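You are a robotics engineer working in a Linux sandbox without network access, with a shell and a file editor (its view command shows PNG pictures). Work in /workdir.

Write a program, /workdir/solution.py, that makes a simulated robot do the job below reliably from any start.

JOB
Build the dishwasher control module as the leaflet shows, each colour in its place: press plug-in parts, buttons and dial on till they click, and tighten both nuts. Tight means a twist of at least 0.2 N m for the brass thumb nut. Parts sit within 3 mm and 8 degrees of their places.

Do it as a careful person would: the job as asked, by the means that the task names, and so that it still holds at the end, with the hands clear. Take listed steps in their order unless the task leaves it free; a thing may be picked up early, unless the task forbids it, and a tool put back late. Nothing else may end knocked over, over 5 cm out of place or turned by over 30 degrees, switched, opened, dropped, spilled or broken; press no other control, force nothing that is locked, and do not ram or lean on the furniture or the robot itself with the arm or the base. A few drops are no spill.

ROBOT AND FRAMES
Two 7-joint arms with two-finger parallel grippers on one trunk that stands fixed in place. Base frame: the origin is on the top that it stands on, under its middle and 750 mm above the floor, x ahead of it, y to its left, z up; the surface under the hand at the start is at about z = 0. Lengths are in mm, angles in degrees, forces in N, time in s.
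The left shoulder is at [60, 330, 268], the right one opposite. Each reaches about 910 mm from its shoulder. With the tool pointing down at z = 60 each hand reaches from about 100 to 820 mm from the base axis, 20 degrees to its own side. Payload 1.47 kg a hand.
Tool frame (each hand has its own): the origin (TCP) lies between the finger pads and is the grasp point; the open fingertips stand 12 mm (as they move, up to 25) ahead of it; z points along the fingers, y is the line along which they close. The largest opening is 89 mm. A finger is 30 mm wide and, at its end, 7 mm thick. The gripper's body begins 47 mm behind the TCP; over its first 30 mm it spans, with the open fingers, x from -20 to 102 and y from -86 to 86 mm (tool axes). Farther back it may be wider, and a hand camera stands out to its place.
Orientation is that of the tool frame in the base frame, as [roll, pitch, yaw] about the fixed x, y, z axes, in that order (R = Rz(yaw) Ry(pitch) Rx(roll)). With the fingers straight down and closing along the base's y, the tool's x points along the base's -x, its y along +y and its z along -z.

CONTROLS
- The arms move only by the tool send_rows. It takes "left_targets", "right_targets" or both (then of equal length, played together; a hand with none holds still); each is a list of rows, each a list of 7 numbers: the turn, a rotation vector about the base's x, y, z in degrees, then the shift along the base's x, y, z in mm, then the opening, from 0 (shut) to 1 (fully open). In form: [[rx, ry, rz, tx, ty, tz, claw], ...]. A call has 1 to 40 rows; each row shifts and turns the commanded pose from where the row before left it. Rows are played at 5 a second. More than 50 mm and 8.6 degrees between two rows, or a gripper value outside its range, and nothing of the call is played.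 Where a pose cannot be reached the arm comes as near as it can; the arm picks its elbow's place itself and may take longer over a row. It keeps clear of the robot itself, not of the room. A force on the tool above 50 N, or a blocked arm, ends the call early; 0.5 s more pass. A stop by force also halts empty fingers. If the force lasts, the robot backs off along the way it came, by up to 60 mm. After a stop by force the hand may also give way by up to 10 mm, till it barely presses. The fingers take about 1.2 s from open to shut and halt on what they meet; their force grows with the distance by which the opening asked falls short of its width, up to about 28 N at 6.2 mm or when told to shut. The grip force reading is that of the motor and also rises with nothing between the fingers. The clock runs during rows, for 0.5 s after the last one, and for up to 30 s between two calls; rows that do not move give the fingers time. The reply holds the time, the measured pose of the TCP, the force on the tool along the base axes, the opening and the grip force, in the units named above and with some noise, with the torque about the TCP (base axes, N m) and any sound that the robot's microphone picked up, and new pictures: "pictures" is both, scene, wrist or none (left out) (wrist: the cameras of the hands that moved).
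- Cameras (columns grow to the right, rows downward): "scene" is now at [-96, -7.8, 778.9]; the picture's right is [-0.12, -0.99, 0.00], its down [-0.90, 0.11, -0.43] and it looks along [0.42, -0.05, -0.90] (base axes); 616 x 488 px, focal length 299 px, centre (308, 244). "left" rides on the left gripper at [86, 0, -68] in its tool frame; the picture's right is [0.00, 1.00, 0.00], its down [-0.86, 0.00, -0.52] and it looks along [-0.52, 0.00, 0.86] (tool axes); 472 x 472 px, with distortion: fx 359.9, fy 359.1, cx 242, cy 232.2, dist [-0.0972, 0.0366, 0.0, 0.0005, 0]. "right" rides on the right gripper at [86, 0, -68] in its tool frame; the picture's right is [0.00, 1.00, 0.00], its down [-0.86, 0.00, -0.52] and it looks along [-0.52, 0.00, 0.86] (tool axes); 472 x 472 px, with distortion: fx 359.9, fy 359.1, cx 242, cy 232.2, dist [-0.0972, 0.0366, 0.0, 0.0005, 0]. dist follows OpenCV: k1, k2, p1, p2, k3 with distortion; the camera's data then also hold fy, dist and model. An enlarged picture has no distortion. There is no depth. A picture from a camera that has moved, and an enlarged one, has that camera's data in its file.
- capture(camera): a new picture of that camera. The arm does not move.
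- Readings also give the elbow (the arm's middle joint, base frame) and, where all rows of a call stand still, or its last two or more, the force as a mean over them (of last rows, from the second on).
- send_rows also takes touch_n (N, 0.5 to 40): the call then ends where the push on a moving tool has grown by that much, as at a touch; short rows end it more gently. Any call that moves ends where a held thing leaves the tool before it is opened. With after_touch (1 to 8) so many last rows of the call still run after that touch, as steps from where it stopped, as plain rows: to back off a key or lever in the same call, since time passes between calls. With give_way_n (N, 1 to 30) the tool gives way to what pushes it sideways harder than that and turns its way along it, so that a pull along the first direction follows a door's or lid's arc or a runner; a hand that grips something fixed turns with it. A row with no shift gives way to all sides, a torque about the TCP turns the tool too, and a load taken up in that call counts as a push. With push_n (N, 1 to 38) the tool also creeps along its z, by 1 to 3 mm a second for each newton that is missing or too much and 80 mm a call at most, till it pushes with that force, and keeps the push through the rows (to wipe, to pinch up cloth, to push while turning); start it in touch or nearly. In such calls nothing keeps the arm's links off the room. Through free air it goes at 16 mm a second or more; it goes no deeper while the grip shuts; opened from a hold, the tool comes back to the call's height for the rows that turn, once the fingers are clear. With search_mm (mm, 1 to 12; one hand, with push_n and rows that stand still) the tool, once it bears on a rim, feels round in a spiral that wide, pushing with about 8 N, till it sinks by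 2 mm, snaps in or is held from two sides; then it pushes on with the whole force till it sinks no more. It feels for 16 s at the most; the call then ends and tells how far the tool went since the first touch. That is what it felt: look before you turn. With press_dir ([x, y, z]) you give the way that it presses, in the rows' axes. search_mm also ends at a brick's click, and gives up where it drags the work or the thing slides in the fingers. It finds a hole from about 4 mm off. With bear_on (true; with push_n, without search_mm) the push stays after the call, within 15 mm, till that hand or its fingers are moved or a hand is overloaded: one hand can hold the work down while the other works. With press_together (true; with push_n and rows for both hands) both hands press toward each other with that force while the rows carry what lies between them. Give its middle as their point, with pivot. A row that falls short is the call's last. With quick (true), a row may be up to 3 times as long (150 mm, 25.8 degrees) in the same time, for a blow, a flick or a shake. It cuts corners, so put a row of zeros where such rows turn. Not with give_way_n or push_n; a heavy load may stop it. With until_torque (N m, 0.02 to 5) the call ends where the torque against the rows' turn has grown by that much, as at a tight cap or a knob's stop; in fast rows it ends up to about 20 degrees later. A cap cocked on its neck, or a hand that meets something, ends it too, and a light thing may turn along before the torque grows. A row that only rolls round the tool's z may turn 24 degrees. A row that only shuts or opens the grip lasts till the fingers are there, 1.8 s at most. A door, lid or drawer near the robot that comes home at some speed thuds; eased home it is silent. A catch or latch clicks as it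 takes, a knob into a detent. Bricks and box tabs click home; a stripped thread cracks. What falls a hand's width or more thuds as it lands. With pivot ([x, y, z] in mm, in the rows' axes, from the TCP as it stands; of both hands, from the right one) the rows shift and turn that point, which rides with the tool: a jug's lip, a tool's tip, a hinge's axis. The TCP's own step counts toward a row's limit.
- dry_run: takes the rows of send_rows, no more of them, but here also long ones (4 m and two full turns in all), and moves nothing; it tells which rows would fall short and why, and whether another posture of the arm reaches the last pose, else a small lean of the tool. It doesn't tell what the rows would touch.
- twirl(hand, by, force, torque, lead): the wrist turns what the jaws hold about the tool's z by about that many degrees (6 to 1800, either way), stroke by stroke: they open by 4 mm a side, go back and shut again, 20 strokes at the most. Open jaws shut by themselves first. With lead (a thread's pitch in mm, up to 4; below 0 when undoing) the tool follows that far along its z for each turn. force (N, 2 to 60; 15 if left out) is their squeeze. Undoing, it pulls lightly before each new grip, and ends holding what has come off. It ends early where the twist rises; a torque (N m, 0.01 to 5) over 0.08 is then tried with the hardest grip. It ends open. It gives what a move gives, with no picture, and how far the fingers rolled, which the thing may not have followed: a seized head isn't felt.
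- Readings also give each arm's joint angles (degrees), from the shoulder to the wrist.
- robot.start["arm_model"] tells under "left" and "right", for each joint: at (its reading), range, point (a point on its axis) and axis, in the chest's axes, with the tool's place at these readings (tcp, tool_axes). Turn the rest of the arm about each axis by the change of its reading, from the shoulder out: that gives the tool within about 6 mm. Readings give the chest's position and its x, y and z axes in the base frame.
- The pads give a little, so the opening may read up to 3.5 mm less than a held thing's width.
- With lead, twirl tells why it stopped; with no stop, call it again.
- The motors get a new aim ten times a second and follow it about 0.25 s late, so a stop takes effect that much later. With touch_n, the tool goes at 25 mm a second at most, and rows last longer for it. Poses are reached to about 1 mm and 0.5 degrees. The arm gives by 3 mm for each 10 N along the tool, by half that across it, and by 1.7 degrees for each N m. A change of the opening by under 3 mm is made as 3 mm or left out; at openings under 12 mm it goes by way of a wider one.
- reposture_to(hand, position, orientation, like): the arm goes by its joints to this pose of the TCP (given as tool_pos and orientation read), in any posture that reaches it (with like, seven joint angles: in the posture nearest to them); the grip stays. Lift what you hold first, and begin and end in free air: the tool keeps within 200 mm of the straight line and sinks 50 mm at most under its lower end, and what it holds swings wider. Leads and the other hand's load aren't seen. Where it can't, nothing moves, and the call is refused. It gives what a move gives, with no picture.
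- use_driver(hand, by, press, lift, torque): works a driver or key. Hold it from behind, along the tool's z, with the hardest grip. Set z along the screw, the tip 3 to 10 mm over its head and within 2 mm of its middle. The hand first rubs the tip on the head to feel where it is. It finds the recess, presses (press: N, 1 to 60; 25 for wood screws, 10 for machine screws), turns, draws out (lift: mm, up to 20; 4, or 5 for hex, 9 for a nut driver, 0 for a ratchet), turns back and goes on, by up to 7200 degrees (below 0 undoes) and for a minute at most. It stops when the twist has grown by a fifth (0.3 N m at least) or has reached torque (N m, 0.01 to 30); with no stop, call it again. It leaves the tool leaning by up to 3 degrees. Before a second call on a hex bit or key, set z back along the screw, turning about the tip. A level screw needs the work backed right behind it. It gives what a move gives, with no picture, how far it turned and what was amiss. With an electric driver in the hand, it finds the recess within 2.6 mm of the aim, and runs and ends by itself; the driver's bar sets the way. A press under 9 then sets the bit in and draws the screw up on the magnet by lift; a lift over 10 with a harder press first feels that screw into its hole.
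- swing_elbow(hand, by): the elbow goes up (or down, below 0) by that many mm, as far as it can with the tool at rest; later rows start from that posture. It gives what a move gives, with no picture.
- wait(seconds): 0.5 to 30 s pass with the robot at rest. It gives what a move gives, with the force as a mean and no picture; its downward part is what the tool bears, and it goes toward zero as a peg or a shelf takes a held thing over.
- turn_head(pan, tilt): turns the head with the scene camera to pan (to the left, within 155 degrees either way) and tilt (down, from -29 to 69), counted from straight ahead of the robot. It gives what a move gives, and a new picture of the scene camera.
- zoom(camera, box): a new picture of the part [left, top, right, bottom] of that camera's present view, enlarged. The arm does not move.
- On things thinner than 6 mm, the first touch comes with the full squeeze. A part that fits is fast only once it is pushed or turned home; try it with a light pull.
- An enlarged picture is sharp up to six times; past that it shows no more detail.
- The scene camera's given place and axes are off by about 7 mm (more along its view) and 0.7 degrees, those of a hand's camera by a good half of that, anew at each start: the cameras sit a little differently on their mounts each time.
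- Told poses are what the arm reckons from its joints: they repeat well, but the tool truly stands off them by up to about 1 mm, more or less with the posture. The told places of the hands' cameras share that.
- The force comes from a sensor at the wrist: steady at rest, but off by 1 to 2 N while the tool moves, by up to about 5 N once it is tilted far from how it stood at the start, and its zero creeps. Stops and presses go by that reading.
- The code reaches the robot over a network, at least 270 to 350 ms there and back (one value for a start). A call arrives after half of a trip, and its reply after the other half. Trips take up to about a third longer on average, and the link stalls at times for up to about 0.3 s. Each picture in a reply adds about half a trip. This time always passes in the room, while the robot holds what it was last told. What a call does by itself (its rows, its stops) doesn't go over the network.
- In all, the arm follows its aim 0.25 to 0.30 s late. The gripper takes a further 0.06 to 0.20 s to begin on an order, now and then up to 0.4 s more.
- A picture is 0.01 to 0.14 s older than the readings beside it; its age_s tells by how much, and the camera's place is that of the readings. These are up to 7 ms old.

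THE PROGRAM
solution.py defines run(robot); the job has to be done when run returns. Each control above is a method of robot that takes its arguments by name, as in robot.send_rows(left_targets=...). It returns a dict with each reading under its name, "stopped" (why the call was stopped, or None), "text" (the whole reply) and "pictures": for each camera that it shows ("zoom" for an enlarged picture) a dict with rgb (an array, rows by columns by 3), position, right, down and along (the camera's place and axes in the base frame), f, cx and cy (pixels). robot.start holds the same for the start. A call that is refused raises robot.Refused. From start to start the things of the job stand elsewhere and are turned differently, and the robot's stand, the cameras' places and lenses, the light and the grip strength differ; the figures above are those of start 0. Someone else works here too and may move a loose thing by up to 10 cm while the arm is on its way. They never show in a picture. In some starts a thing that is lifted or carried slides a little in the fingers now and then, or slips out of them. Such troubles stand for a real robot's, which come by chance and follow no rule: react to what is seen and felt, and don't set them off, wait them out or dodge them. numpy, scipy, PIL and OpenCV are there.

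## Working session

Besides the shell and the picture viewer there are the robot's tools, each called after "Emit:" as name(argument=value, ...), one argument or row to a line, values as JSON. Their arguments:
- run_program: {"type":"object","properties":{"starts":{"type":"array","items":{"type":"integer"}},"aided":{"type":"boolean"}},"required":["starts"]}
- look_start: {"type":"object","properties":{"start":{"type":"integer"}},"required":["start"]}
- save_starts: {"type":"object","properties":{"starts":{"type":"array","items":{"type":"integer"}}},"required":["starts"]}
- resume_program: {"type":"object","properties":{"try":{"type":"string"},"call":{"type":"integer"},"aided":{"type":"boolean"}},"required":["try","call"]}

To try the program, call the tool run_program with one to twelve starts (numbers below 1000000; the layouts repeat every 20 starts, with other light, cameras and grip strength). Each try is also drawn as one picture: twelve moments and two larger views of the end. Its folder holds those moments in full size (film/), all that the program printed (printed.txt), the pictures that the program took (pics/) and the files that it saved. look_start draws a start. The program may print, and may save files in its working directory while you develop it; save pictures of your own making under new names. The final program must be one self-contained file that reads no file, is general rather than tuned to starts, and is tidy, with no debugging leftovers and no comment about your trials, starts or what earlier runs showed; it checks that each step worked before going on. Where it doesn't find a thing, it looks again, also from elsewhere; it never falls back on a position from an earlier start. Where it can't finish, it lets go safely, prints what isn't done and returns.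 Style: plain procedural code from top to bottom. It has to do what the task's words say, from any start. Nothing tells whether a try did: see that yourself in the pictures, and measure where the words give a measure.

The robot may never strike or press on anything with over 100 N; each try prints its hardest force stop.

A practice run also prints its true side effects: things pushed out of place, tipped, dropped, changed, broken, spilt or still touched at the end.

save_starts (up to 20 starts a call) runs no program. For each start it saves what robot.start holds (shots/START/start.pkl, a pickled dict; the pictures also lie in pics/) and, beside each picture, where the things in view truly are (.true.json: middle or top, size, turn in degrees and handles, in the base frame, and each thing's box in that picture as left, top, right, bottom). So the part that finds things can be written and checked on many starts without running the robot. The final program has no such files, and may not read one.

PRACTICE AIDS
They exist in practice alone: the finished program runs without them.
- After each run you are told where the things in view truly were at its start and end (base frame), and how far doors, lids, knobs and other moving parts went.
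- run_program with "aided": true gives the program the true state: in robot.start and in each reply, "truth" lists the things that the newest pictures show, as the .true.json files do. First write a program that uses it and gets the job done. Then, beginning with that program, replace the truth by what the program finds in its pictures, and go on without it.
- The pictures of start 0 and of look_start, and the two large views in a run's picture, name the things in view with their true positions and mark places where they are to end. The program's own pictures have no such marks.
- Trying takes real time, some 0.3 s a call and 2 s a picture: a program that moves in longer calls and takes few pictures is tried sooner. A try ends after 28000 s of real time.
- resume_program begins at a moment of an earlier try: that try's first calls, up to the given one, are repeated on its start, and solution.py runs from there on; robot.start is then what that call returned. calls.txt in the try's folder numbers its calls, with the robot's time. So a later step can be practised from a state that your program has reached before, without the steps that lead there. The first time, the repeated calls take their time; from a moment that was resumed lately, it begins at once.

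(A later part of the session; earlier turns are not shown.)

Emit:
run_program(
  starts=[21,22,23,25,26,28,29,30,32,35,36,39],
)

```text
start 21: the program ran to its end; ended at 1554 s after 784 calls; force stops 0; side effects: none; picture: runs/020_start21/film.png
truly, at the start (base frame, mm): control housing middle [258.0, -117.0, 30.0], turned -17.0 degrees; green circuit board middle [222.0, 297.0, 30.0], turned -89.0 degrees; control fascia middle [269.0, -463.0, 29.0], turned -93.0 degrees; plug-in relay middle [356.0, 473.0, 8.0], turned 46.0 degrees; timer display middle [365.0, 397.0, 19.0], turned -89.0 degrees; board buzzer middle [367.0, 331.0, 17.0], turned -89.0 degrees; white coding plug middle [370.0, 193.0, 17.0], turned -89.0 degrees; blue coding plug middle [349.0, 272.0, 14.0], turned 61.0 degrees; yellow coding plug middle [369.0, 237.0, 17.0], turned -89.0 degrees; brass thumb nut middle [420.0, -376.0, 16.0], turned -93.0 degrees; green button cap middle [409.0, -299.0, 7.0], turned 47.0 degrees; cycle dial middle [412.0, -554.0, 17.0], turned -91.0 degrees; control module leaflet middle [545.0, -52.0, 133.0], turned -92.0 degrees; spray bottle trigger middle [564.0, -323.0, 225.0], turned to -0.0 degrees (shut 0.0, open 20.0); dish sponge middle [615.0, 239.0, 16.0]; relay parts board middle [276.0, 299.0, 6.0], turned -89.0 degrees
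truly, at the end (base frame, mm): control housing middle [258.0, -117.0, 30.0], turned -17.0 degrees; green circuit board middle [257.0, -117.0, 40.0], turned -17.0 degrees; control fascia middle [257.0, -117.0, 45.0], turned -17.0 degrees; plug-in relay middle [200.0, -56.0, 33.0], turned 163.0 degrees; plug-in relay middle [233.0, -66.0, 33.0], turned -16.0 degrees; round board fuse middle [184.0, -95.0, 31.0], turned -151.0 degrees; round board fuse middle [213.0, -104.0, 31.0], turned -136.0 degrees; timer display middle [285.0, -169.0, 33.0], turned 163.0 degrees; board buzzer middle [303.0, -131.0, 31.0], turned -151.0 degrees; white coding plug middle [300.0, -86.0, 31.0], turned 163.0 degrees; blue coding plug middle [325.0, -93.0, 31.0], turned 163.0 degrees; yellow coding plug middle [350.0, -101.0, 31.0], turned 163.0 degrees; brass thumb nut middle [364.0, -139.0, 57.0], turned 110.0 degrees; red button cap middle [212.0, -148.0, 57.0], turned -20.0 degrees; green button cap middle [239.0, -156.0, 57.0], turned 120.0 degrees; cycle dial middle [333.0, -184.0, 60.0], turned -33.0 degrees
truly, parts that move: spray bottle trigger turns from 0 (shut) to 20 (open) degrees: -0 at the start, -0 to -0 on the way, -0 at the end
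1554 The module is built.

start 22: the program ran to its end; ended at 1279 s after 684 calls; force stops 0; side effects: none; picture: runs/020_start22/film.png
truly, at the start (base frame, mm): control housing middle [247.0, -158.0, 30.0], turned -175.0 degrees; green circuit board middle [251.0, 290.0, 30.0], turned -90.0 degrees; control fascia middle [274.0, -471.0, 29.0], turned -93.0 degrees; plug-in relay middle [349.0, 394.0, 19.0], turned -90.0 degrees; plug-in relay middle [397.0, 359.0, 16.0], turned -48.0 degrees; plug-in relay middle [356.0, 282.0, 16.0], turned -155.0 degrees; round board fuse middle [349.0, 238.0, 17.0], turned -90.0 degrees; round board fuse middle [365.0, 173.0, 14.0], turned 161.0 degrees; timer display middle [321.0, 477.0, 11.0], turned -83.0 degrees; board buzzer middle [397.0, 320.0, 17.0], turned -90.0 degrees; white coding plug middle [397.0, 182.0, 17.0], turned -90.0 degrees; blue coding plug middle [475.0, 312.0, 6.0], turned 163.0 degrees; yellow coding plug middle [397.0, 226.0, 17.0], turned -90.0 degrees; brass thumb nut middle [425.0, -432.0, 16.0], turned 85.0 degrees; brass thumb nut middle [426.0, -479.0, 16.0], turned 0.0 degrees; blue button cap middle [375.0, -556.0, 15.0], turned -93.0 degrees
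truly, at the end (base frame, mm): control housing middle [247.0, -158.0, 30.0], turned -175.0 degrees; green circuit board middle [247.0, -158.0, 40.0], turned -175.0 degrees; control fascia middle [274.0, -471.0, 29.0], turned -93.0 degrees; plug-in relay middle [323.0, -193.0, 33.0], turned -175.0 degrees; plug-in relay middle [255.0, -199.0, 33.0], turned -175.0 degrees; plug-in relay middle [289.0, -196.0, 33.0], turned -175.0 degrees; round board fuse middle [323.0, -151.0, 31.0], turned -129.0 degrees; round board fuse middle [293.0, -154.0, 31.0], turned 74.0 degrees; timer display middle [202.0, -119.0, 33.0], turned -175.0 degrees; board buzzer middle [199.0, -162.0, 31.0], turned 171.0 degrees; white coding plug middle [219.0, -202.0, 31.0], turned 5.0 degrees; blue coding plug middle [193.0, -204.0, 31.0], turned 5.0 degrees; yellow coding plug middle [290.0, 11.0, 9.0], turned -120.0 degrees; brass thumb nut middle [425.0, -432.0, 16.0], turned 85.0 degrees; brass thumb nut middle [426.0, -479.0, 16.0], turned 0.0 degrees; blue button cap middle [375.0, -556.0, 15.0], turned -93.0 degrees
886 Setback: the seat of the yellow plug can't be reached
911 Setback: the seat of the yellow plug can't be reached
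936 Setback: the seat of the yellow plug can't be reached
961 Setback: the seat of the yellow plug can't be reached
985 Setback: the seat of the yellow plug can't be reached
1010 Setback: the seat of the yellow plug can't be reached
1035 Setback: the seat of the yellow plug can't be reached
1060 Setback: the seat of the yellow plug can't be reached
1085 Setback: the seat of the yellow plug can't be reached
1110 Setback: the seat of the yellow plug can't be reached
1135 Setback: the seat of the yellow plug can't be reached
1160 Setback: the seat of the yellow plug can't be reached
1185 Setback: the seat of the yellow plug can't be reached
1210 Setback: the seat of the yellow plug can't be reached
1235 Setback: the seat of the yellow plug can't be reached
1260 Setback: the seat of the yellow plug can't be reached
1278 Not done: the yellow plug isn't fitted; the fascia isn't fitted; the nut isn't fitted; the nut isn't fitted; the blue cap isn't fitted; the white cap isn't fitted; the red cap isn't fitted; the green cap isn't fitted; the dial isn't fitted

start 23: the program ran to its end; ended at 1936 s after 949 calls; force stops 0; side effects: none; picture: runs/020_start23/film.png
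truly, at the start (base frame, mm): control housing middle [218.0, -85.0, 30.0], turned -93.0 degrees; green circuit board middle [251.0, 290.0, 30.0], turned -90.0 degrees; control fascia middle [259.0, -455.0, 29.0], turned -90.0 degrees; plug-in relay middle [349.0, 342.0, 19.0], turned -90.0 degrees; plug-in relay middle [477.0, 303.0, 8.0], turned -97.0 degrees; round board fuse middle [333.0, 252.0, 14.0], turned 28.0 degrees; round board fuse middle [371.0, 198.0, 14.0], turned 118.0 degrees; timer display middle [386.0, 381.0, 19.0], turned 83.0 degrees; board buzzer middle [397.0, 320.0, 17.0], turned -90.0 degrees; white coding plug middle [379.0, 173.0, 14.0], turned -178.0 degrees; yellow coding plug middle [346.0, 171.0, 14.0], turned -162.0 degrees; brass thumb nut middle [428.0, -231.0, 8.0], turned 119.0 degrees; brass thumb nut middle [404.0, -329.0, 16.0], turned -87.0 degrees; blue button cap middle [399.0, -480.0, 15.0], turned -176.0 degrees; white button cap middle [359.0, -415.0, 15.0], turned -39.0 degrees; red button cap middle [446.0, -438.0, 7.0], turned -163.0 degrees
truly, at the end (base frame, mm): control housing middle [218.0, -85.0, 30.0], turned -93.0 degrees; green circuit board middle [218.0, -85.0, 40.0], turned -93.0 degrees; control fascia middle [259.0, -455.0, 29.0], turned -90.0 degrees; plug-in relay middle [261.0, -49.0, 33.0], turned 87.0 degrees; plug-in relay middle [263.0, -15.0, 33.0], turned -93.0 degrees; plug-in relay middle [260.0, -83.0, 33.0], turned 86.0 degrees; round board fuse middle [221.0, -9.0, 31.0], turned -52.0 degrees; round board fuse middle [220.0, -39.0, 31.0], turned 173.0 degrees; timer display middle [174.0, -125.0, 33.0], turned -93.0 degrees; board buzzer middle [215.0, -133.0, 31.0], turned -152.0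 degrees; white coding plug middle [258.0, -119.0, 31.0], turned 87.0 degrees; blue coding plug middle [143.0, 271.0, 6.0], turned -146.0 degrees; yellow coding plug middle [346.0, 171.0, 14.0], turned -162.0 degrees; brass thumb nut middle [428.0, -231.0, 8.0], turned 119.0 degrees; brass thumb nut middle [404.0, -329.0, 16.0], turned -87.0 degrees; blue button cap middle [399.0, -480.0, 15.0], turned -176.0 degrees
330 Setback: the fingers didn't get hold of the relay
549 Setback: the relay slipped out of the fingers
1038 Setback: the blue plug can't be reached
1102 Setback: the blue plug can't be reached
1161 Setback: the blue plug can't be reached
1221 Setback: the blue plug can't be reached
1278 Setback: the blue plug can't be reached
1339 Setback: the blue plug can't be reached
1397 Setback: the blue plug can't be reached
1456 Setback: the blue plug can't be reached
1514 Setback: the blue plug can't be reached
1574 Setback: the blue plug can't be reached
1635 Setback: the blue plug can't be reached
1696 Setback: the blue plug can't be reached
1754 Setback: the blue plug can't be reached
1811 Setback: the blue plug can't be reached
1871 Setback: the blue plug can't be reached
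1931 Setback: the blue plug can't be reached
1935 Not done: the blue plug isn't fitted; the yellow plug isn't fitted; the fascia isn't fitted; the nut isn't fitted; the nut isn't fitted; the blue cap isn't fitted; the white cap isn't fitted; the red cap isn't fitted; the green cap isn't fitted; the dial isn't fitted

start 25: the program ran to its end; ended at 1590 s after 879 calls; force stops 0; side effects: none; picture: runs/020_start25/film.png
truly, at the start (base frame, mm): control housing middle [274.0, -156.0, 30.0], turned 171.0 degrees; green circuit board middle [236.0, 287.0, 30.0], turned -91.0 degrees; control fascia middle [259.0, -470.0, 29.0], turned -90.0 degrees; plug-in relay middle [350.0, 456.0, 8.0], turned 92.0 degrees; plug-in relay middle [328.0, 350.0, 16.0], turned 84.0 degrees; plug-in relay middle [354.0, 284.0, 16.0], turned 92.0 degrees; round board fuse middle [330.0, 216.0, 14.0], turned 106.0 degrees; round board fuse middle [333.0, 183.0, 17.0], turned -91.0 degrees; timer display middle [383.0, 382.0, 19.0], turned -91.0 degrees; board buzzer middle [400.0, 328.0, 17.0], turned 36.0 degrees; white coding plug middle [381.0, 178.0, 17.0], turned -91.0 degrees; blue coding plug middle [382.0, 266.0, 17.0], turned -91.0 degrees; yellow coding plug middle [378.0, 209.0, 14.0], turned -85.0 degrees; brass thumb nut middle [404.0, -350.0, 16.0], turned -25.0 degrees; brass thumb nut middle [405.0, -436.0, 16.0], turned -90.0 degrees; blue button cap middle [415.0, -520.0, 15.0], turned -64.0 degrees
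truly, at the end (base frame, mm): control housing middle [274.0, -156.0, 30.0], turned 171.0 degrees; green circuit board middle [273.0, -156.0, 40.0], turned 171.0 degrees; control fascia middle [273.0, -156.0, 45.0], turned 171.0 degrees; plug-in relay middle [304.0, -203.0, 33.0], turned 172.0 degrees; plug-in relay middle [271.0, -198.0, 33.0], turned 172.0 degrees; round board fuse middle [319.0, -163.0, 31.0], turned 60.0 degrees; round board fuse middle [348.0, -167.0, 31.0], turned -69.0 degrees; timer display middle [238.0, -108.0, 33.0], turned 171.0 degrees; board buzzer middle [226.0, -149.0, 31.0], turned -33.0 degrees; white coding plug middle [235.0, -193.0, 31.0], turned -9.0 degrees; blue coding plug middle [209.0, -189.0, 31.0], turned -9.0 degrees; yellow coding plug middle [184.0, -185.0, 31.0], turned -9.0 degrees; brass thumb nut middle [165.0, -149.0, 57.0], turned 6.0 degrees; brass thumb nut middle [379.0, -182.0, 57.0], turned 61.0 degrees; blue button cap middle [368.0, -128.0, 57.0], turned -13.0 degrees; white button cap middle [341.0, -124.0, 57.0], turned -40.0 degrees
1590 The module is built.

start 26: the program ran to its end; ended at 1516 s after 776 calls; force stops 0; side effects: none; picture: runs/020_start26/film.png
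truly, at the start (base frame, mm): control housing middle [251.0, -55.0, 30.0], turned -18.0 degrees; green circuit board middle [251.0, 290.0, 30.0], turned -90.0 degrees; control fascia middle [260.0, -461.0, 29.0], turned -88.0 degrees; plug-in relay middle [386.0, 468.0, 8.0], turned 170.0 degrees; plug-in relay middle [349.0, 342.0, 19.0], turned -90.0 degrees; plug-in relay middle [349.0, 290.0, 19.0], turned -90.0 degrees; round board fuse middle [376.0, 256.0, 14.0], turned 5.0 degrees; round board fuse middle [367.0, 196.0, 14.0], turned 77.0 degrees; timer display middle [356.0, 402.0, 19.0], turned -147.0 degrees; board buzzer middle [397.0, 320.0, 17.0], turned -90.0 degrees; white coding plug middle [397.0, 182.0, 17.0], turned -90.0 degrees; blue coding plug middle [468.0, 289.0, 6.0], turned 95.0 degrees; yellow coding plug middle [397.0, 226.0, 17.0], turned -90.0 degrees; brass thumb nut middle [372.0, -252.0, 8.0], turned -78.0 degrees; control module leaflet middle [552.0, -65.0, 133.0], turned -93.0 degrees; relay parts board middle [305.0, 290.0, 6.0], turned -90.0 degrees
truly, at the end (base frame, mm): control housing middle [251.0, -55.0, 30.0], turned -18.0 degrees; green circuit board middle [251.0, -55.0, 40.0], turned -18.0 degrees; control fascia middle [251.0, -55.0, 45.0], turned -18.0 degrees; timer display middle [278.0, -108.0, 33.0], turned 162.0 degrees; brass thumb nut middle [356.0, -79.0, 57.0], turned 159.0 degrees; brass thumb nut middle [151.0, -12.0, 57.0], turned 84.0 degrees; blue button cap middle [152.0, -68.0, 57.0], turned 57.0 degrees; green button cap middle [232.0, -93.0, 57.0], turned -15.0 degrees; cycle dial middle [326.0, -123.0, 60.0], turned -15.0 degrees; fascia parts board middle [306.0, -460.0, 6.0], turned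 -88.0 degrees
truly, parts that move: pizza box left lid wing turns from 90 (shut) to 0 (open) degrees: 0 at the start, 0 to 0 on the way, 0 at the end; pizza box left side turns from 90 (shut) to 0 (open) degrees: 0 at the start, 0 to 0 on the way, 0 at the end; pizza box lid flap turns from 90 (shut) to 0 (open) degrees: 0 at the start, 0 to 0 on the way, 0 at the end; pizza box lid turns from 90 (shut) to 0 (open) degrees: 0 at the start, 0 to 0 on the way, 0 at the end
1516 The module is built.

start 28: the program ran to its end; ended at 1466 s after 785 calls; force stops 0; side effects: none; picture: runs/020_start28/film.png
truly, at the start (base frame, mm): control housing middle [273.0, -106.0, 30.0], turned -14.0 degrees; green circuit board middle [251.0, 290.0, 30.0], turned -90.0 degrees; control fascia middle [268.0, -472.0, 29.0], turned -98.0 degrees; plug-in relay middle [374.0, 414.0, 16.0], turned 1.0 degrees; plug-in relay middle [349.0, 342.0, 19.0], turned -90.0 degrees; plug-in relay middle [349.0, 290.0, 19.0], turned -90.0 degrees; round board fuse middle [349.0, 238.0, 17.0], turned -90.0 degrees; round board fuse middle [349.0, 186.0, 17.0], turned -90.0 degrees; timer display middle [374.0, 483.0, 11.0], turned -103.0 degrees; board buzzer middle [397.0, 320.0, 17.0], turned -90.0 degrees; white coding plug middle [397.0, 182.0, 17.0], turned -90.0 degrees; blue coding plug middle [480.0, 266.0, 6.0], turned -169.0 degrees; yellow coding plug middle [397.0, 226.0, 17.0], turned -90.0 degrees; brass thumb nut middle [427.0, -263.0, 8.0], turned -24.0 degrees; control module leaflet middle [565.0, -13.0, 133.0], turned -93.0 degrees; relay parts board middle [305.0, 290.0, 6.0], turned -90.0 degrees
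truly, at the end (base frame, mm): control housing middle [273.0, -107.0, 30.0], turned -14.0 degrees; green circuit board middle [273.0, -107.0, 40.0], turned -14.0 degrees; control fascia middle [273.0, -106.0, 45.0], turned -14.0 degrees; timer display middle [304.0, -158.0, 33.0], turned 166.0 degrees; brass thumb nut middle [380.0, -123.0, 57.0], turned 111.0 degrees; white button cap middle [203.0, -133.0, 57.0], turned -102.0 degrees; red button cap middle [230.0, -140.0, 57.0], turned -22.0 degrees; green button cap middle [257.0, -146.0, 57.0], turned -77.0 degrees; cycle dial middle [353.0, -170.0, 60.0], turned -38.0 degrees; fascia parts board middle [314.0, -478.0, 6.0], turned -98.0 degrees
truly, parts that move: pizza box left lid wing turns from 90 (shut) to 0 (open) degrees: 0 at the start, 0 to 0 on the way, 0 at the end; pizza box left side turns from 90 (shut) to 0 (open) degrees: 0 at the start, 0 to 0 on the way, 0 at the end; pizza box lid flap turns from 90 (shut) to 0 (open) degrees: 0 at the start, 0 to 0 on the way, 0 at the end; pizza box left back ear turns from 90 (shut) to 0 (open) degrees: 0 at the start, 0 to 0 on the way, 0 at the end
1466 The module is built.

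start 29: the program ran to its end; ended at 2768 s after 1530 calls; force stops 0; side effects: none; picture: runs/020_start29/film.png
truly, at the start (base frame, mm): control housing middle [182.0, -88.0, 30.0], turned -75.0 degrees; green circuit board middle [201.0, 340.0, 30.0], turned -90.0 degrees; control fascia middle [233.0, -412.0, 29.0], turned -87.0 degrees; plug-in relay middle [272.0, 518.0, 8.0], turned 116.0 degrees; plug-in relay middle [299.0, 392.0, 19.0], turned -90.0 degrees; plug-in relay middle [441.0, 312.0, 8.0], turned -167.0 degrees; round board fuse middle [299.0, 288.0, 17.0], turned -90.0 degrees; round board fuse middle [299.0, 236.0, 17.0], turned -90.0 degrees; timer display middle [370.0, 532.0, 11.0], turned 130.0 degrees; board buzzer middle [347.0, 370.0, 17.0], turned -90.0 degrees; white coding plug middle [328.0, 247.0, 14.0], turned -19.0 degrees; blue coding plug middle [283.0, 328.0, 14.0], turned -150.0 degrees; yellow coding plug middle [357.0, 261.0, 14.0], turned -67.0 degrees; brass thumb nut middle [375.0, -201.0, 8.0], turned 22.0 degrees; cycle dial middle [382.0, -505.0, 17.0], turned -87.0 degrees; control module leaflet middle [536.0, -5.0, 133.0], turned -88.0 degrees
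truly, at the end (base frame, mm): control housing middle [181.0, -88.0, 30.0], turned -75.0 degrees; green circuit board middle [180.0, -87.0, 40.0], turned -75.0 degrees; control fascia middle [180.0, -87.0, 45.0], turned -75.0 degrees; plug-in relay middle [220.0, -72.0, 33.0], turned -75.0 degrees; plug-in relay middle [203.0, -7.0, 33.0], turned 105.0 degrees; plug-in relay middle [211.0, -40.0, 33.0], turned -75.0 degrees; round board fuse middle [169.0, -43.0, 31.0], turned -150.0 degrees; round board fuse middle [161.0, -14.0, 31.0], turned -150.0 degrees; timer display middle [151.0, -138.0, 33.0], turned 105.0 degrees; white coding plug middle [229.0, -107.0, 31.0], turned -75.0 degrees; blue coding plug middle [236.0, -132.0, 31.0], turned -76.0 degrees; yellow coding plug middle [243.0, -157.0, 31.0], turned -75.0 degrees; brass thumb nut middle [162.0, 19.0, 57.0], turned -136.0 degrees; brass thumb nut middle [218.0, -189.0, 57.0], turned 11.0 degrees; cycle dial middle [321.0, -20.0, 9.0], turned -22.0 degrees; fascia parts board middle [279.0, -410.0, 6.0], turned -87.0 degrees
346 Setback: the relay slipped out of the fingers
413 Setback: the left hand found no way
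1043 Setback: the left hand found no way
1188 Setback: the fascia didn't go down over the studs
1327 Setback: the fascia didn't go down over the studs
1465 Setback: the fascia didn't go down over the studs
1609 Setback: the fascia didn't go down over the studs
2368 Setback: the seat of the dial can't be reached
2406 Setback: the seat of the dial can't be reached
2432 Setback: the seat of the dial can't be reached
2457 Setback: the seat of the dial can't be reached
2484 Setback: the seat of the dial can't be reached
2510 Setback: the seat of the dial can't be reached
2536 Setback: the seat of the dial can't be reached
2562 Setback: the seat of the dial can't be reached
2589 Setback: the seat of the dial can't be reached
2615 Setback: the seat of the dial can't be reached
2642 Setback: the seat of the dial can't be reached
2669 Setback: the seat of the dial can't be reached
2696 Setback: the seat of the dial can't be reached
2722 Setback: the seat of the dial can't be reached
2748 Setback: the seat of the dial can't be reached
2768 Not done: the dial isn't fitted

start 30: the program ran to its end; ended at 1660 s after 818 calls; force stops 0; side effects: none; picture: runs/020_start30/film.png
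truly, at the start (base frame, mm): control housing middle [257.0, -97.0, 30.0], turned 133.0 degrees; green circuit board middle [251.0, 290.0, 30.0], turned -90.0 degrees; control fascia middle [259.0, -455.0, 29.0], turned -90.0 degrees; plug-in relay middle [406.0, 396.0, 16.0], turned 110.0 degrees; plug-in relay middle [349.0, 342.0, 19.0], turned -90.0 degrees; plug-in relay middle [533.0, 291.0, 8.0], turned 78.0 degrees; round board fuse middle [361.0, 240.0, 14.0], turned -111.0 degrees; round board fuse middle [354.0, 175.0, 14.0], turned 78.0 degrees; timer display middle [333.0, 480.0, 11.0], turned 78.0 degrees; board buzzer middle [397.0, 320.0, 17.0], turned -90.0 degrees; white coding plug middle [401.0, 173.0, 14.0], turned -2.0 degrees; blue coding plug middle [471.0, 318.0, 6.0], turned 74.0 degrees; yellow coding plug middle [397.0, 226.0, 17.0], turned -90.0 degrees; brass thumb nut middle [405.0, -359.0, 16.0], turned -90.0 degrees; brass thumb nut middle [405.0, -421.0, 16.0], turned -90.0 degrees; blue button cap middle [365.0, -533.0, 15.0], turned -90.0 degrees
truly, at the end (base frame, mm): control housing middle [257.0, -97.0, 30.0], turned 133.0 degrees; green circuit board middle [257.0, -98.0, 40.0], turned 133.0 degrees; control fascia middle [257.0, -96.0, 45.0], turned 133.0 degrees; plug-in relay middle [275.0, -179.0, 33.0], turned -47.0 degrees; plug-in relay middle [229.0, -129.0, 33.0], turned -47.0 degrees; timer display middle [259.0, -38.0, 33.0], turned 133.0 degrees; brass thumb nut middle [176.0, -25.0, 57.0], turned -33.0 degrees; brass thumb nut middle [323.0, -183.0, 57.0], turned -64.0 degrees; blue button cap middle [349.0, -135.0, 57.0], turned -18.0 degrees; white button cap middle [330.0, -114.0, 57.0], turned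 125.0 degrees; red button cap middle [311.0, -94.0, 57.0], turned -32.0 degrees; green button cap middle [292.0, -74.0, 57.0], turned -49.0 degrees; cycle dial middle [225.0, -2.0, 60.0], turned 9.0 degrees; fascia parts board middle [305.0, -455.0, 6.0], turned -90.0 degrees
truly, parts that move: spray bottle trigger turns from 0 (shut) to 20 (open) degrees: -0 at the start, -0 to -0 on the way, -0 at the end
1660 The module is built.

start 32: the program ran to its end; ended at 2078 s after 1097 calls; force stops 0; side effects: none; picture: runs/020_start32/film.png
truly, at the start (base frame, mm): control housing middle [221.0, -87.0, 30.0], turned 155.0 degrees; green circuit board middle [251.0, 290.0, 30.0], turned -90.0 degrees; control fascia middle [282.0, -467.0, 29.0], turned -91.0 degrees; plug-in relay middle [379.0, 480.0, 8.0], turned 139.0 degrees; plug-in relay middle [444.0, 308.0, 8.0], turned -169.0 degrees; round board fuse middle [349.0, 238.0, 17.0], turned -90.0 degrees; round board fuse middle [371.0, 211.0, 14.0], turned 161.0 degrees; board buzzer middle [397.0, 320.0, 17.0], turned -90.0 degrees; white coding plug middle [393.0, 173.0, 14.0], turned 134.0 degrees; blue coding plug middle [509.0, 259.0, 6.0], turned -154.0 degrees; yellow coding plug middle [397.0, 226.0, 17.0], turned -90.0 degrees; brass thumb nut middle [430.0, -373.0, 16.0], turned -91.0 degrees; brass thumb nut middle [429.0, -435.0, 16.0], turned -91.0 degrees; blue button cap middle [387.0, -547.0, 15.0], turned -91.0 degrees; white button cap middle [390.0, -391.0, 15.0], turned -91.0 degrees; red button cap middle [388.0, -495.0, 15.0], turned -91.0 degrees
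truly, at the end (base frame, mm): control housing middle [221.0, -87.0, 30.0], turned 155.0 degrees; green circuit board middle [221.0, -87.0, 40.0], turned 155.0 degrees; control fascia middle [222.0, -87.0, 45.0], turned 155.0 degrees; plug-in relay middle [268.0, -155.0, 33.0], turned 155.0 degrees; plug-in relay middle [238.0, -141.0, 33.0], turned -25.0 degrees; round board fuse middle [290.0, -119.0, 31.0], turned -129.0 degrees; round board fuse middle [263.0, -106.0, 31.0], turned 4.0 degrees; timer display middle [201.0, -31.0, 33.0], turned -25.0 degrees; board buzzer middle [178.0, -66.0, 31.0], turned -160.0 degrees; white coding plug middle [174.0, -111.0, 31.0], turned 155.0 degrees; blue coding plug middle [151.0, -100.0, 31.0], turned 155.0 degrees; yellow coding plug middle [127.0, -89.0, 31.0], turned -25.0 degrees; brass thumb nut middle [119.0, -50.0, 57.0], turned -86.0 degrees; brass thumb nut middle [314.0, -142.0, 57.0], turned -56.0 degrees; blue button cap middle [321.0, -87.0, 57.0], turned -12.0 degrees; white button cap middle [295.0, -75.0, 57.0], turned -86.0 degrees
890 Setback: the white plug slipped out of the fingers
1022 Setback: the fingers didn't get hold of the white plug
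1139 Setback: the white plug isn't where it was
2078 The module is built.

start 35: the program ran to its end; ended at 1396 s after 815 calls; force stops 0; side effects: none; picture: runs/020_start35/film.png
truly, at the start (base frame, mm): control housing middle [200.0, -141.0, 30.0], turned -170.0 degrees; green circuit board middle [201.0, 240.0, 30.0], turned -90.0 degrees; control fascia middle [209.0, -505.0, 29.0], turned -90.0 degrees; round board fuse middle [335.0, 202.0, 14.0], turned 178.0 degrees; timer display middle [347.0, 336.0, 19.0], turned -90.0 degrees; board buzzer middle [347.0, 270.0, 17.0], turned -90.0 degrees; white coding plug middle [319.0, 163.0, 14.0], turned -173.0 degrees; blue coding plug middle [421.0, 257.0, 6.0], turned 83.0 degrees; yellow coding plug middle [347.0, 176.0, 17.0], turned -90.0 degrees; brass thumb nut middle [353.0, -286.0, 8.0], turned 36.0 degrees; brass thumb nut middle [363.0, -431.0, 16.0], turned -178.0 degrees; green button cap middle [331.0, -338.0, 7.0], turned 34.0 degrees; cycle dial middle [353.0, -605.0, 17.0], turned -90.0 degrees; control module leaflet middle [524.0, -106.0, 133.0], turned -83.0 degrees; spray bottle trigger middle [531.0, -411.0, 225.0], turned to -0.0 degrees (shut 0.0, open 20.0); dish sponge middle [521.0, 260.0, 16.0]
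truly, at the end (base frame, mm): control housing middle [200.0, -141.0, 30.0], turned -170.0 degrees; green circuit board middle [199.0, -141.0, 40.0], turned -170.0 degrees; control fascia middle [209.0, -505.0, 29.0], turned -90.0 degrees; plug-in relay middle [210.0, -181.0, 33.0], turned -171.0 degrees; round board fuse middle [274.0, -128.0, 31.0], turned -88.0 degrees; round board fuse middle [244.0, -133.0, 31.0], turned 48.0 degrees; timer display middle [150.0, -106.0, 33.0], turned -170.0 degrees; board buzzer middle [152.0, -149.0, 31.0], turned -125.0 degrees; white coding plug middle [174.0, -187.0, 31.0], turned 10.0 degrees; blue coding plug middle [170.0, 9.0, 9.0], turned -60.0 degrees; yellow coding plug middle [347.0, 176.0, 17.0], turned -90.0 degrees; brass thumb nut middle [353.0, -286.0, 8.0], turned 36.0 degrees; brass thumb nut middle [363.0, -431.0, 16.0], turned -178.0 degrees; blue button cap middle [411.0, -540.0, 9.0], turned 82.0 degrees; white button cap middle [315.0, -427.0, 15.0], turned -90.0 degrees; red button cap middle [310.0, -630.0, 15.0], turned -84.0 degrees
truly, parts that move: spray bottle trigger turns from 0 (shut) to 20 (open) degrees: -0 at the start, -0 to -0 on the way, -0 at the end
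962 Setback: the blue plug slipped out of the fingers
1092 Setback: the seat of the blue plug can't be reached
1116 Setback: the seat of the blue plug can't be reached
1140 Setback: the seat of the blue plug can't be reached
1164 Setback: the seat of the blue plug can't be reached
1188 Setback: the seat of the blue plug can't be reached
1212 Setback: the seat of the blue plug can't be reached
1236 Setback: the seat of the blue plug can't be reached
1260 Setback: the seat of the blue plug can't be reached
1284 Setback: the seat of the blue plug can't be reached
1309 Setback: the seat of the blue plug can't be reached
1332 Setback: the seat of the blue plug can't be reached
1356 Setback: the seat of the blue plug can't be reached
1380 Setback: the seat of the blue plug can't be reached
1396 Not done: the blue plug isn't fitted; the yellow plug isn't fitted; the fascia isn't fitted; the nut isn't fitted; the nut isn't fitted; the blue cap isn't fitted; the white cap isn't fitted; the red cap isn't fitted; the green cap isn't fitted; the dial isn't fitted

start 36: the program ran to its end; ended at 1995 s after 1032 calls; force stops 0; side effects: none; picture: runs/020_start36/film.png
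truly, at the start (base frame, mm): control housing middle [222.0, -108.0, 30.0], turned -23.0 degrees; green circuit board middle [251.0, 290.0, 30.0], turned -90.0 degrees; control fascia middle [259.0, -455.0, 29.0], turned -90.0 degrees; plug-in relay middle [319.0, 466.0, 8.0], turned 84.0 degrees; plug-in relay middle [349.0, 342.0, 19.0], turned -90.0 degrees; plug-in relay middle [414.0, 266.0, 16.0], turned -96.0 degrees; round board fuse middle [349.0, 238.0, 17.0], turned -90.0 degrees; round board fuse middle [349.0, 186.0, 17.0], turned -90.0 degrees; timer display middle [365.0, 479.0, 11.0], turned -114.0 degrees; board buzzer middle [415.0, 321.0, 17.0], turned 4.0 degrees; white coding plug middle [415.0, 185.0, 14.0], turned 169.0 degrees; blue coding plug middle [487.0, 258.0, 6.0], turned -179.0 degrees; yellow coding plug middle [383.0, 219.0, 14.0], turned -128.0 degrees; brass thumb nut middle [421.0, -257.0, 8.0], turned -65.0 degrees; cycle dial middle [403.0, -555.0, 17.0], turned -90.0 degrees; control module leaflet middle [566.0, 9.0, 133.0], turned -94.0 degrees
truly, at the end (base frame, mm): control housing middle [222.0, -108.0, 30.0], turned -23.0 degrees; green circuit board middle [222.0, -107.0, 40.0], turned -23.0 degrees; control fascia middle [222.0, -107.0, 45.0], turned -23.0 degrees; plug-in relay middle [204.0, -53.0, 33.0], turned -24.0 degrees; plug-in relay middle [172.0, -40.0, 33.0], turned 156.0 degrees; plug-in relay middle [235.0, -67.0, 33.0], turned -23.0 degrees; round board fuse middle [152.0, -77.0, 31.0], turned -144.0 degrees; round board fuse middle [180.0, -89.0, 31.0], turned -144.0 degrees; timer display middle [244.0, -162.0, 33.0], turned 157.0 degrees; board buzzer middle [266.0, -126.0, 31.0], turned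 -79.0 degrees; white coding plug middle [268.0, -81.0, 31.0], turned -23.0 degrees; blue coding plug middle [292.0, -91.0, 31.0], turned 156.0 degrees; yellow coding plug middle [316.0, -102.0, 31.0], turned 156.0 degrees; brass thumb nut middle [325.0, -141.0, 57.0], turned 11.0 degrees; brass thumb nut middle [127.0, -56.0, 57.0], turned 107.0 degrees; cycle dial middle [290.0, -182.0, 60.0], turned -24.0 degrees
truly, parts that move: spray bottle trigger turns from 0 (shut) to 20 (open) degrees: -0 at the start, -0 to -0 on the way, -0 at the end
560 Setback: the fingers didn't get hold of the buzzer
1093 Setback: the fascia didn't go down over the studs
1218 Setback: the fascia didn't go down over the studs
1995 The module is built.

start 39: the program ran to its end; ended at 1616 s after 813 calls; force stops 0; side effects: none; picture: runs/020_start39/film.png
truly, at the start (base frame, mm): control housing middle [233.0, -89.0, 30.0], turned 131.0 degrees; green circuit board middle [251.0, 290.0, 30.0], turned -90.0 degrees; control fascia middle [259.0, -455.0, 29.0], turned -90.0 degrees; plug-in relay middle [374.0, 482.0, 8.0], turned 134.0 degrees; plug-in relay middle [349.0, 342.0, 19.0], turned -90.0 degrees; plug-in relay middle [349.0, 290.0, 19.0], turned -90.0 degrees; round board fuse middle [368.0, 256.0, 14.0], turned -61.0 degrees; round board fuse middle [349.0, 186.0, 17.0], turned -90.0 degrees; timer display middle [397.0, 386.0, 19.0], turned -90.0 degrees; board buzzer middle [397.0, 320.0, 17.0], turned -90.0 degrees; white coding plug middle [397.0, 182.0, 17.0], turned -90.0 degrees; blue coding plug middle [466.0, 270.0, 6.0], turned 10.0 degrees; yellow coding plug middle [417.0, 212.0, 14.0], turned 8.0 degrees; brass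 thumb nut middle [408.0, -473.0, 16.0], turned 40.0 degrees; brass thumb nut middle [420.0, -292.0, 8.0], turned -4.0 degrees; blue button cap middle [355.0, -549.0, 15.0], turned -11.0 degrees
truly, at the end (base frame, mm): control housing middle [232.0, -90.0, 30.0], turned 131.0 degrees; green circuit board middle [232.0, -91.0, 40.0], turned 131.0 degrees; control fascia middle [232.0, -89.0, 45.0], turned 131.0 degrees; plug-in relay middle [203.0, -121.0, 33.0], turned 131.0 degrees; plug-in relay middle [247.0, -172.0, 33.0], turned -49.0 degrees; plug-in relay middle [225.0, -147.0, 33.0], turned 131.0 degrees; timer display middle [236.0, -31.0, 33.0], turned 131.0 degrees; brass thumb nut middle [154.0, -14.0, 57.0], turned 95.0 degrees; brass thumb nut middle [295.0, -178.0, 57.0], turned 23.0 degrees; blue button cap middle [323.0, -131.0, 57.0], turned 60.0 degrees; white button cap middle [304.0, -110.0, 57.0], turned -168.0 degrees; red button cap middle [286.0, -89.0, 57.0], turned -19.0 degrees; green button cap middle [268.0, -68.0, 57.0], turned -85.0 degrees; cycle dial middle [204.0, 7.0, 60.0], turned -53.0 degrees; fascia parts board middle [305.0, -455.0, 6.0], turned -90.0 degrees
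381 Setback: the left hand found no way
872 Setback: the left hand found no way
1616 The module is built.
```

```bash
cd /workdir; cat dev/lg.sh; for s in 22 29 35; do echo "=== $s"; grep -n "can't be reached" runs/020_start$s/log.txt | head -1; n=$(grep -n "can't be reached" runs/020_start$s/log.txt | head -1 | cut -d: -f1); sed -n "$((n-42)),$((n+4))p" runs/020_start$s/log.txt | cut -c1-150 | uniq -c -f2 | cut -c5-; done
```

```text
#!/bin/bash
# lg.sh RUN from to : compact log between robot times
awk -v a=$2 -v b=$3 '$1>=a && $1<=b' /workdir/runs/$1/log.txt | grep -v "capture\| zoom " | sed 's/ like\[[^]]*\] o/ o/; s/STOP stopped in row \([0-9]*\) ([a-z]* hand): the force on the tool changed.*/TOUCH\1/; s/  */ /g; s/ ([0-9.]*s)//; s/'"'"'//g; s/ Tz-\?0.0[0-2]\? / /' | cut -c1-${4:-170}
=== 22
630:  885.5 PRINT Setback: the seat of the yellow plug can't be reached
  1   830.7     identify [350.  70.] -> blue plug q0.95 [347.5  66.2   9. ] yaw150.8 lean0.7 (0.3s)
  1   830.7     plan_grip blue plug cost 2.0 left fit gap5 [347.5  66.2  33.3] az151 t0.0 (0.2s)
  1   833.3 #389 l send 1  [350.   69.7 118.8] az150 t-0.1 F[-0.6, 0.0, -0.5] Tz0.0 o 20.8  
  1   835.0 #390 l send 4  [347.7  66.5  65. ] az151 t-0.0 F[-0.6, -0.3, -0.5] Tz0.01 o 20.8  
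  1   837.2 #391 l send 7 {'touch_n': 4} [347.4  65.2  39.2] az151 t0.1 F[-0.6, -0.2, -0.5] Tz0.0 o 20.8  
  1   838.9 #392 l send 4 {'touch_n': 4} [347.7  66.4  33.1] az151 t-0.0 F[-0.7, -0.2, -0.5] Tz0.0 o 20.8  
  1   840.4 #393 l send 1  [347.7  66.4  33.2] az151 t-0.0 F[-0.6, -0.1, -0.5] Tz0.01 o 11.9  
  1   842.1 #394 l send 4 {'touch_n': 9} [347.6  66.4  43.2] az151 t0.0 F[-0.6, -0.2, -0.8] Tz0.0 o 11.9  
  1   844.0 #395 l send 5  [347.6  66.9 118.4] az151 t0.0 F[-0.5, 0.1, -0.9] Tz0.0 o 11.9  
  2   844.0     dry ok
  1   850.2 #396 l repo 0  [ 192.5 -205.4  140. ] az5 t0.6 j[ 78.  20.  -2. 106.   0.  54.  81.] like[ 76.  20.  -0. 106.  -1.  54.  82.] o 11.9  
  1   850.2     seated_tool [ 192.7 -205.2   55.2] az5 t0.6 (0.0s)
  1   851.9 #397 l send 4  [ 192.8 -205.7   87.3] az5 t0.6 F[-0.6, 0.1, -0.4] Tz-0.01 o 11.9  
  1   851.9 #398 zoom left
  1   851.9     check_hold blue plug q0.69 [-0.2 -0.1 -0.  -0.   0.   0. ] slid q0.60 [ 1.9 -0.1  2.1 -0.   0.  -0. ]
  1   851.9     check_seat blue plug q0.61 [-0.3 -0.1 -0.1]
  1   851.9     seated_tool [ 193.1 -205.1   55.2] az5 t0.6 (0.0s)
  1   854.2 #399 l send 3  [ 193.3 -204.2   69.6] az5 t0.6 F[-0.5, -0.1, -0.8] Tz0.0 o 11.9  
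  1   855.8 #400 l send 4 {'touch_n': 3} [ 193.  -205.5   63.9] az5 t0.6 F[-0.5, 0.1, -0.5] Tz0.0 o 11.9  
  1   858.8 #401 l send 15 {'touch_n': 3} [ 193.1 -205.5   56.2] az5 t0.6 F[-0.5, 0.4, -0.2] Tz0.0 o 11.9  STOP stopped in row 11 (left hand): the force o
  1   861.2 #402 l send 8 {'push_n': 22} [ 193.2 -205.5   55.1] az5 t0.2 F[-1.6, 2.2, 22.8] Tz0.01 o 11.9 snap 
  1   863.3 #403 l send 6 {'push_n': 1} [ 193.  -204.1   55. ] az5 t0.3 F[0.1, -1.1, 2.1] Tz-0.01 o 11.9  
  1   864.6 #404 l send 1  [ 192.1 -202.9   52.8] az5 t0.3 F[-0.5, -0.1, -0.7] Tz0.0 o 18.1  
  1   864.6     add_to_unit DONE ('blue plug', 58, 42, 22) clicked True (0.0s)
  1   866.5 #405 l send 5  [ 192.3 -202.8  138.5] az5 t0.3 F[-0.7, 0.4, -0.8] Tz0.0 o 18.1  
  1   866.5 == ROUND ('yellow plug', 84, 42, 22)
  2   866.5     dry NO
  1   866.5     plan_grip yellow plug cost 1.2 left fit gap5 [397.  226.5  41.3] az89 t0.0 (0.2s)
  1   869.9 #406 l repo 0  [294.7  10.7 132.2] az47 t-0.2 j[ 65.  -6. -12. 141.  -2.  45. 102.] like[ 68.  -6. -15. 141.  -2.  45. 103.] o 18.1  
  1   871.9 #407 l repo 0  [396.3 226.  126.7] az89 t-0.1 j[ 18. -14.  -0. 149.   0.  44. 106.] like[ 17. -14.  -0. 149.  -0.  44. 106.] o 18.1  
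  1   871.9 #408 zoom left
  1   871.9     identify [397. 226.] -> yellow plug q0.88 [397.2 226.   17.3] yaw91.1 lean0.7 (0.3s)
  1   871.9     plan_grip yellow plug cost 0.0 left fit gap5 [397.2 226.   41.5] az91 t0.0 (0.2s)
  1   874.9 #409 l send 1  [397.4 226.5 126.6] az89 t0.0 F[-0.7, -0.1, -0.6] Tz0.0 o 21.9  
  1   876.6 #410 l send 4  [396.6 226.   73.3] az91 t-0.1 F[-0.6, 0.0, -0.4] Tz0.01 o 21.9  
  1   878.9 #411 l send 7 {'touch_n': 4} [397.5 225.4  47.4] az91 t-0.1 F[-0.6, 0.0, -0.6] Tz0.01 o 21.9  
  1   880.3 #412 l send 3 {'touch_n': 4} [396.7 226.8  41.8] az91 t-0.1 F[-0.5, -0.1, -0.5] Tz0.01 o 21.9  
  1   882.0 #413 l send 1  [396.7 226.7  41.9] az91 t0.4 F[-0.4, -0.2, -0.3] Tz0.0 o 11.9  
  1   883.6 #414 l send 4 {'touch_n': 9} [397.  226.8  51.7] az91 t0.4 F[-0.6, 0.0, -0.6] Tz0.0 o 11.9  
  1   885.5 #415 l send 5  [396.3 226.8 126.8] az91 t0.4 F[-0.4, 0.1, -0.8] Tz0.0 o 11.9  
  1   885.5 PRINT Setback: the seat of the yellow plug can't be reached
  1   885.5 == ROUND ('yellow plug', 84, 42, 22)
  1   885.5     plan_setting_down cost 0.4 [320.5  40.8  39.7] az60 t0.0 (0.2s)
  1   887.4 #416 l repo 0  [319.6  40.  125.2] az60 t0.1 j[ 48.  -6.   0. 142.  -0.  44. 108.] like[ 48.  -6.  -0. 142.  -0.  44. 108.] o 11.9  
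  1   889.1 #417 l send 4  [321.2  42.2  69.4] az60 t0.1 F[-0.6, -0.1, -0.4] Tz0.0 o 11.9  
=== 29
1756: 2367.8 PRINT Setback: the seat of the dial can't be reached
  1  2353.6 #1076 l send 7  [ 349.  -170.8  113.2] az-60 t0.2 F[-1.2, -0.6, -1.5] Tz0.0 o 88.4  
  1  2353.6 #1077 zoom left
  1  2353.6     identify [ 350. -170.] -> dial q0.61 [ 350.  -169.3    9.4] yaw0.0 lean0.6 (0.1s)
  1  2353.6     plan_grip dial cost 0.0 left fit gap5 [ 350.  -169.3   28.5] az-60 t0.0 (0.4s)
  1  2356.6 #1078 l send 1  [ 348.7 -171.2  113.3] az-60 t0.1 F[-1.1, -0.7, -1.1] Tz0.0 o 38.1  
  1  2358.3 #1079 l send 4  [ 350.  -168.7   59.9] az-60 t0.1 F[-1.4, -0.8, -0.9] Tz0.0 o 38.1  
  1  2360.7 #1080 l send 7 {'touch_n': 4} [ 350.4 -169.9   35.5] az-60 t0.2 F[-1.3, -0.5, -1.0] Tz0.0 o 38.1  
  1  2362.4 #1081 l send 4 {'touch_n': 4} [ 349.8 -169.3   28.8] az-60 t-0.3 F[-1.1, -0.8, -0.7] Tz0.0 o 38.1  
  1  2364.1 #1082 l send 1  [ 349.8 -169.3   29. ] az-60 t-0.3 F[-1.2, -0.7, -0.5] Tz0.0 o 27.8  
  1  2365.9 #1083 l send 4 {'touch_n': 9} [ 349.6 -169.    37.8] az-60 t-0.3 F[-1.2, -0.6, -1.1] Tz-0.01 o 27.8  
  1  2367.8 #1084 l send 5  [ 350.3 -168.8  113. ] az-60 t-0.3 F[-1.3, -0.6, -1.1] Tz-0.01 o 27.8  
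  1  2367.8     dry ok
  1  2367.8     dry NO
  1  2367.8     dry ok
  1  2367.8     dry NO
  1  2367.8     dry ok
  1  2367.8     dry NO
  1  2367.8     dry ok
  1  2367.8     dry NO
  1  2367.8     dry ok
  1  2367.8     dry NO
  1  2367.8     dry ok
  1  2367.8     dry NO
  1  2367.8     dry ok
  1  2367.8     dry NO
  1  2367.8     dry ok
  1  2367.8     dry NO
  1  2367.8     dry ok
  6  2367.8     dry NO
  1  2367.8     dry ok
  4  2367.8     dry NO
  1  2367.8     dry ok
  2  2367.8     dry NO
  1  2367.8 PRINT Setback: the seat of the dial can't be reached
  1  2367.8 == ROUND ('dial', 92, -42, 50.5)
  1  2367.8     plan_setting_down cost 2.4 [ 349.9 -139.9   34.7] az-60 t-0.0 (0.2s)
  1  2381.5 #1085 l send 2  [ 349.3 -140.1  120.3] az-60 t0.1 F[-1.2, -0.9, -1.0] Tz0.0 o 27.8  
  1  2383.2 #1086 l send 4  [ 350.2 -139.5   64.5] az-60 t-0.1 F[-1.3, -0.9, -0.9] Tz0.0 o 27.8  
=== 35
860: 1091.9 PRINT Setback: the seat of the blue plug can't be reached
  1  1034.9     fit_from_two_sides blue plug q0.59 [ 147.7 -191.2   23.9] yaw119.6 lean102.2 (0.0s)
  1  1034.9     fit_from_two_sides blue plug q0.56 [ 146.7 -193.    20. ] yaw-123.6 lean98.4 (0.0s)
  1  1034.9     fit_from_two_sides blue plug q0.73 [ 148.3 -189.9   24. ] yaw99.5 lean95.0 (0.0s)
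  1  1034.9     find_on_unit blue plug [] (1.7s)
  1  1041.1 #506 l repo 0  [256.7 119.3 320.3] az-0 t27.7 j[ 61. -52.   3. 149. -23.  72.  68.] like[ 64. -52.   1. 149. -25.  73.  71.] o 88.8  
  1  1041.1 #507 zoom left
  1  1041.1     identify [164  18] -> blue plug q0.87 [163.1  23.6   6. ] yaw153.4 lean90.2 (0.3s)
  1  1041.1     take_stock missing [] doubtful [] (18.9s)
  1  1041.1     plan_grip blue plug cost 1.3 left tip gap5 [157.7  13.   28.5] az243 t-10.0 (0.2s)
  1  1045.2 #508 l repo 0  [158.4  12.3 113.6] az243 t-9.8 j[ 79. -10.  -2. 147.  -9.  51. -34.] like[ 76. -10.  -0. 147.  -8.  51. -34.] o 88.8  
  1  1045.2 #509 zoom left
  1  1045.2     identify [163.  24.] -> blue plug q0.90 [163.3  23.3   6.1] yaw154.2 lean89.5 (0.3s)
  1  1045.2     plan_grip blue plug cost 0.0 left tip gap5 [158.1  12.6  28.6] az244 t-10.0 (0.2s)
  1  1048.1 #510 l send 1  [158.4  12.5 113.7] az244 t-9.8 F[0.1, 0.3, 0.0] Tz0.0 o 24.0  
  1  1049.8 #511 l send 4  [157.7  13.   60.2] az244 t-10.3 F[0.1, 0.6, 0.1] Tz-0.01 o 24.0  
  1  1052.0 #512 l send 7 {'touch_n': 4} [158.3  11.8  34.7] az244 t-10.3 F[-0.1, 0.6, 0.1] Tz-0.02 o 24.0  
  1  1053.6 #513 l send 4 {'touch_n': 4} [157.9  12.6  28.4] az245 t-9.8 F[0.3, 0.2, -0.2] Tz0.01 o 24.0  
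  1  1055.2 #514 l send 1  [157.8  12.6  28.5] az245 t-9.6 F[0.0, 0.4, 0.0] Tz0.0 o 14.0  
  1  1056.8 #515 l send 4 {'touch_n': 9} [157.7  13.1  38.3] az245 t-9.6 F[-0.1, 0.7, -0.5] Tz-0.02 o 14.0  
  1  1058.7 #516 l send 5  [158.   13.1 113.9] az244 t-9.6 F[0.2, 0.6, 0.0] Tz-0.01 o 14.0  
  1  1058.7     plan_setting_down cost 5.8 [186.2  19.4  33.3] az210 t66.0 (0.2s)
  1  1062.0 #517 l repo 0  [171.7  16.3 115.8] az225 t12.0 j[ 13.   7.  46. 132.  15.  71. -80.] like[ 12.   7.  47. 132.  15.  71. -80.] o 14.0  
  1  1064.2 #518 l repo 0  [186.   20.1 118.8] az210 t66.1 j[ -34.   26.   68.  144.   40.   64. -142.] like[ -33.   25.   67.  144.   40.   65. -142.] o 
  1  1065.8 #519 l send 4  [186.1  19.3  62.5] az210 t65.8 F[-0.7, -0.9, -1.3] Tz-0.06 o 14.0  
  1  1068.5 #520 l send 9 {'touch_n': 4} [186.1  19.4  33.8] az210 t65.9 F[-1.2, -0.5, -1.4] Tz0.03 o 14.0  
  1  1071.2 #521 l send 14 {'touch_n': 2} [186.8  19.3  26.7] az210 t65.9 F[-1.0, -0.6, -0.6] Tz-0.02 o 14.0  STOP stopped in row 10 (left hand): the forc
  1  1072.4 #522 l send 1  [186.8  19.3  26.7] az210 t65.9 F[-0.9, -0.6, -1.2] Tz-0.03 o 24.0  
  1  1074.2 #523 l send 5  [186.2  18.8 111.2] az210 t66.3 F[-0.8, -0.8, -1.3] Tz-0.06 o 24.0  
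  1  1074.2 == ROUND ('blue plug', 58, 42, 22)
  1  1074.2     plan_grip blue plug cost 2.9 left fit gap5 [170.6  10.   33.3] az-60 t0.0 (0.2s)
  1  1077.2 #524 l repo 0  [178.5  14.5 114.8] az257 t-0.3 j[ -8.   4.  65. 135.  18.  66. -56.] like[-10.   5.  67. 135.  17.  66. -55.] o 24.0  
  1  1079.8 #525 l repo 0  [170.7  10.6 118.2] az-60 t-0.1 j[ 73. -15.  -2. 153.  -1.  43.  11.] like[ 71. -15.  -0. 153.  -0.  43.  11.] o 24.0  
  1  1079.8 #526 zoom left
  1  1079.8     identify [171.  10.] -> blue plug q0.88 [172.4  11.9   9.1] yaw120.8 lean1.1 (0.3s)
  1  1079.8     plan_grip blue plug cost 0.0 left fit gap5 [172.4  11.9  33.3] az-59 t0.0 (0.2s)
  1  1081.7 #527 l send 1  [170.9  10.5 118.1] az-60 t-0.1 F[0.1, 0.6, -0.2] Tz-0.01 o 24.0  
  1  1083.4 #528 l send 4  [172.   11.7  65.2] az-59 t0.1 F[0.0, 0.1, 0.0] Tz0.0 o 24.0  
  1  1085.6 #529 l send 7 {'touch_n': 4} [172.4  11.8  39.2] az-59 t0.1 F[-0.2, 0.2, -0.3] Tz-0.01 o 24.0  
  1  1087.0 #530 l send 3 {'touch_n': 4} [172.4  11.8  33.7] az-59 t-0.4 F[-0.5, -0.1, 0.0] Tz-0.01 o 24.0  
  1  1088.4 #531 l send 1  [172.3  11.8  33.7] az-59 t-0.3 F[-0.5, -0.2, 0.3] Tz-0.01 o 12.0  
  1  1090.0 #532 l send 4 {'touch_n': 9} [173.1  11.6  43.8] az-59 t-0.3 F[-0.3, 0.1, 0.0] Tz-0.01 o 12.0  
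  1  1091.9 #533 l send 5  [172.4  11.8 119. ] az-59 t-0.1 F[0.2, 0.2, -0.3] Tz-0.01 o 12.0  
  1  1091.9 PRINT Setback: the seat of the blue plug can't be reached
  1  1091.9 == ROUND ('blue plug', 58, 42, 22)
  1  1091.9     plan_setting_down cost 1.3 [169.9  10.1  39.8] az-60 t0.0 (0.2s)
  1  1093.3 #534 l send 2  [169.8   9.9 124.4] az-60 t-0.1 F[0.0, 0.4, -0.2] Tz0.0 o 12.0  
  1  1094.9 #535 l send 4  [170.1  10.5  69.3] az-60 t-0.1 F[-0.1, 0.1, -0.1] Tz-0.01 o 12.0  
```

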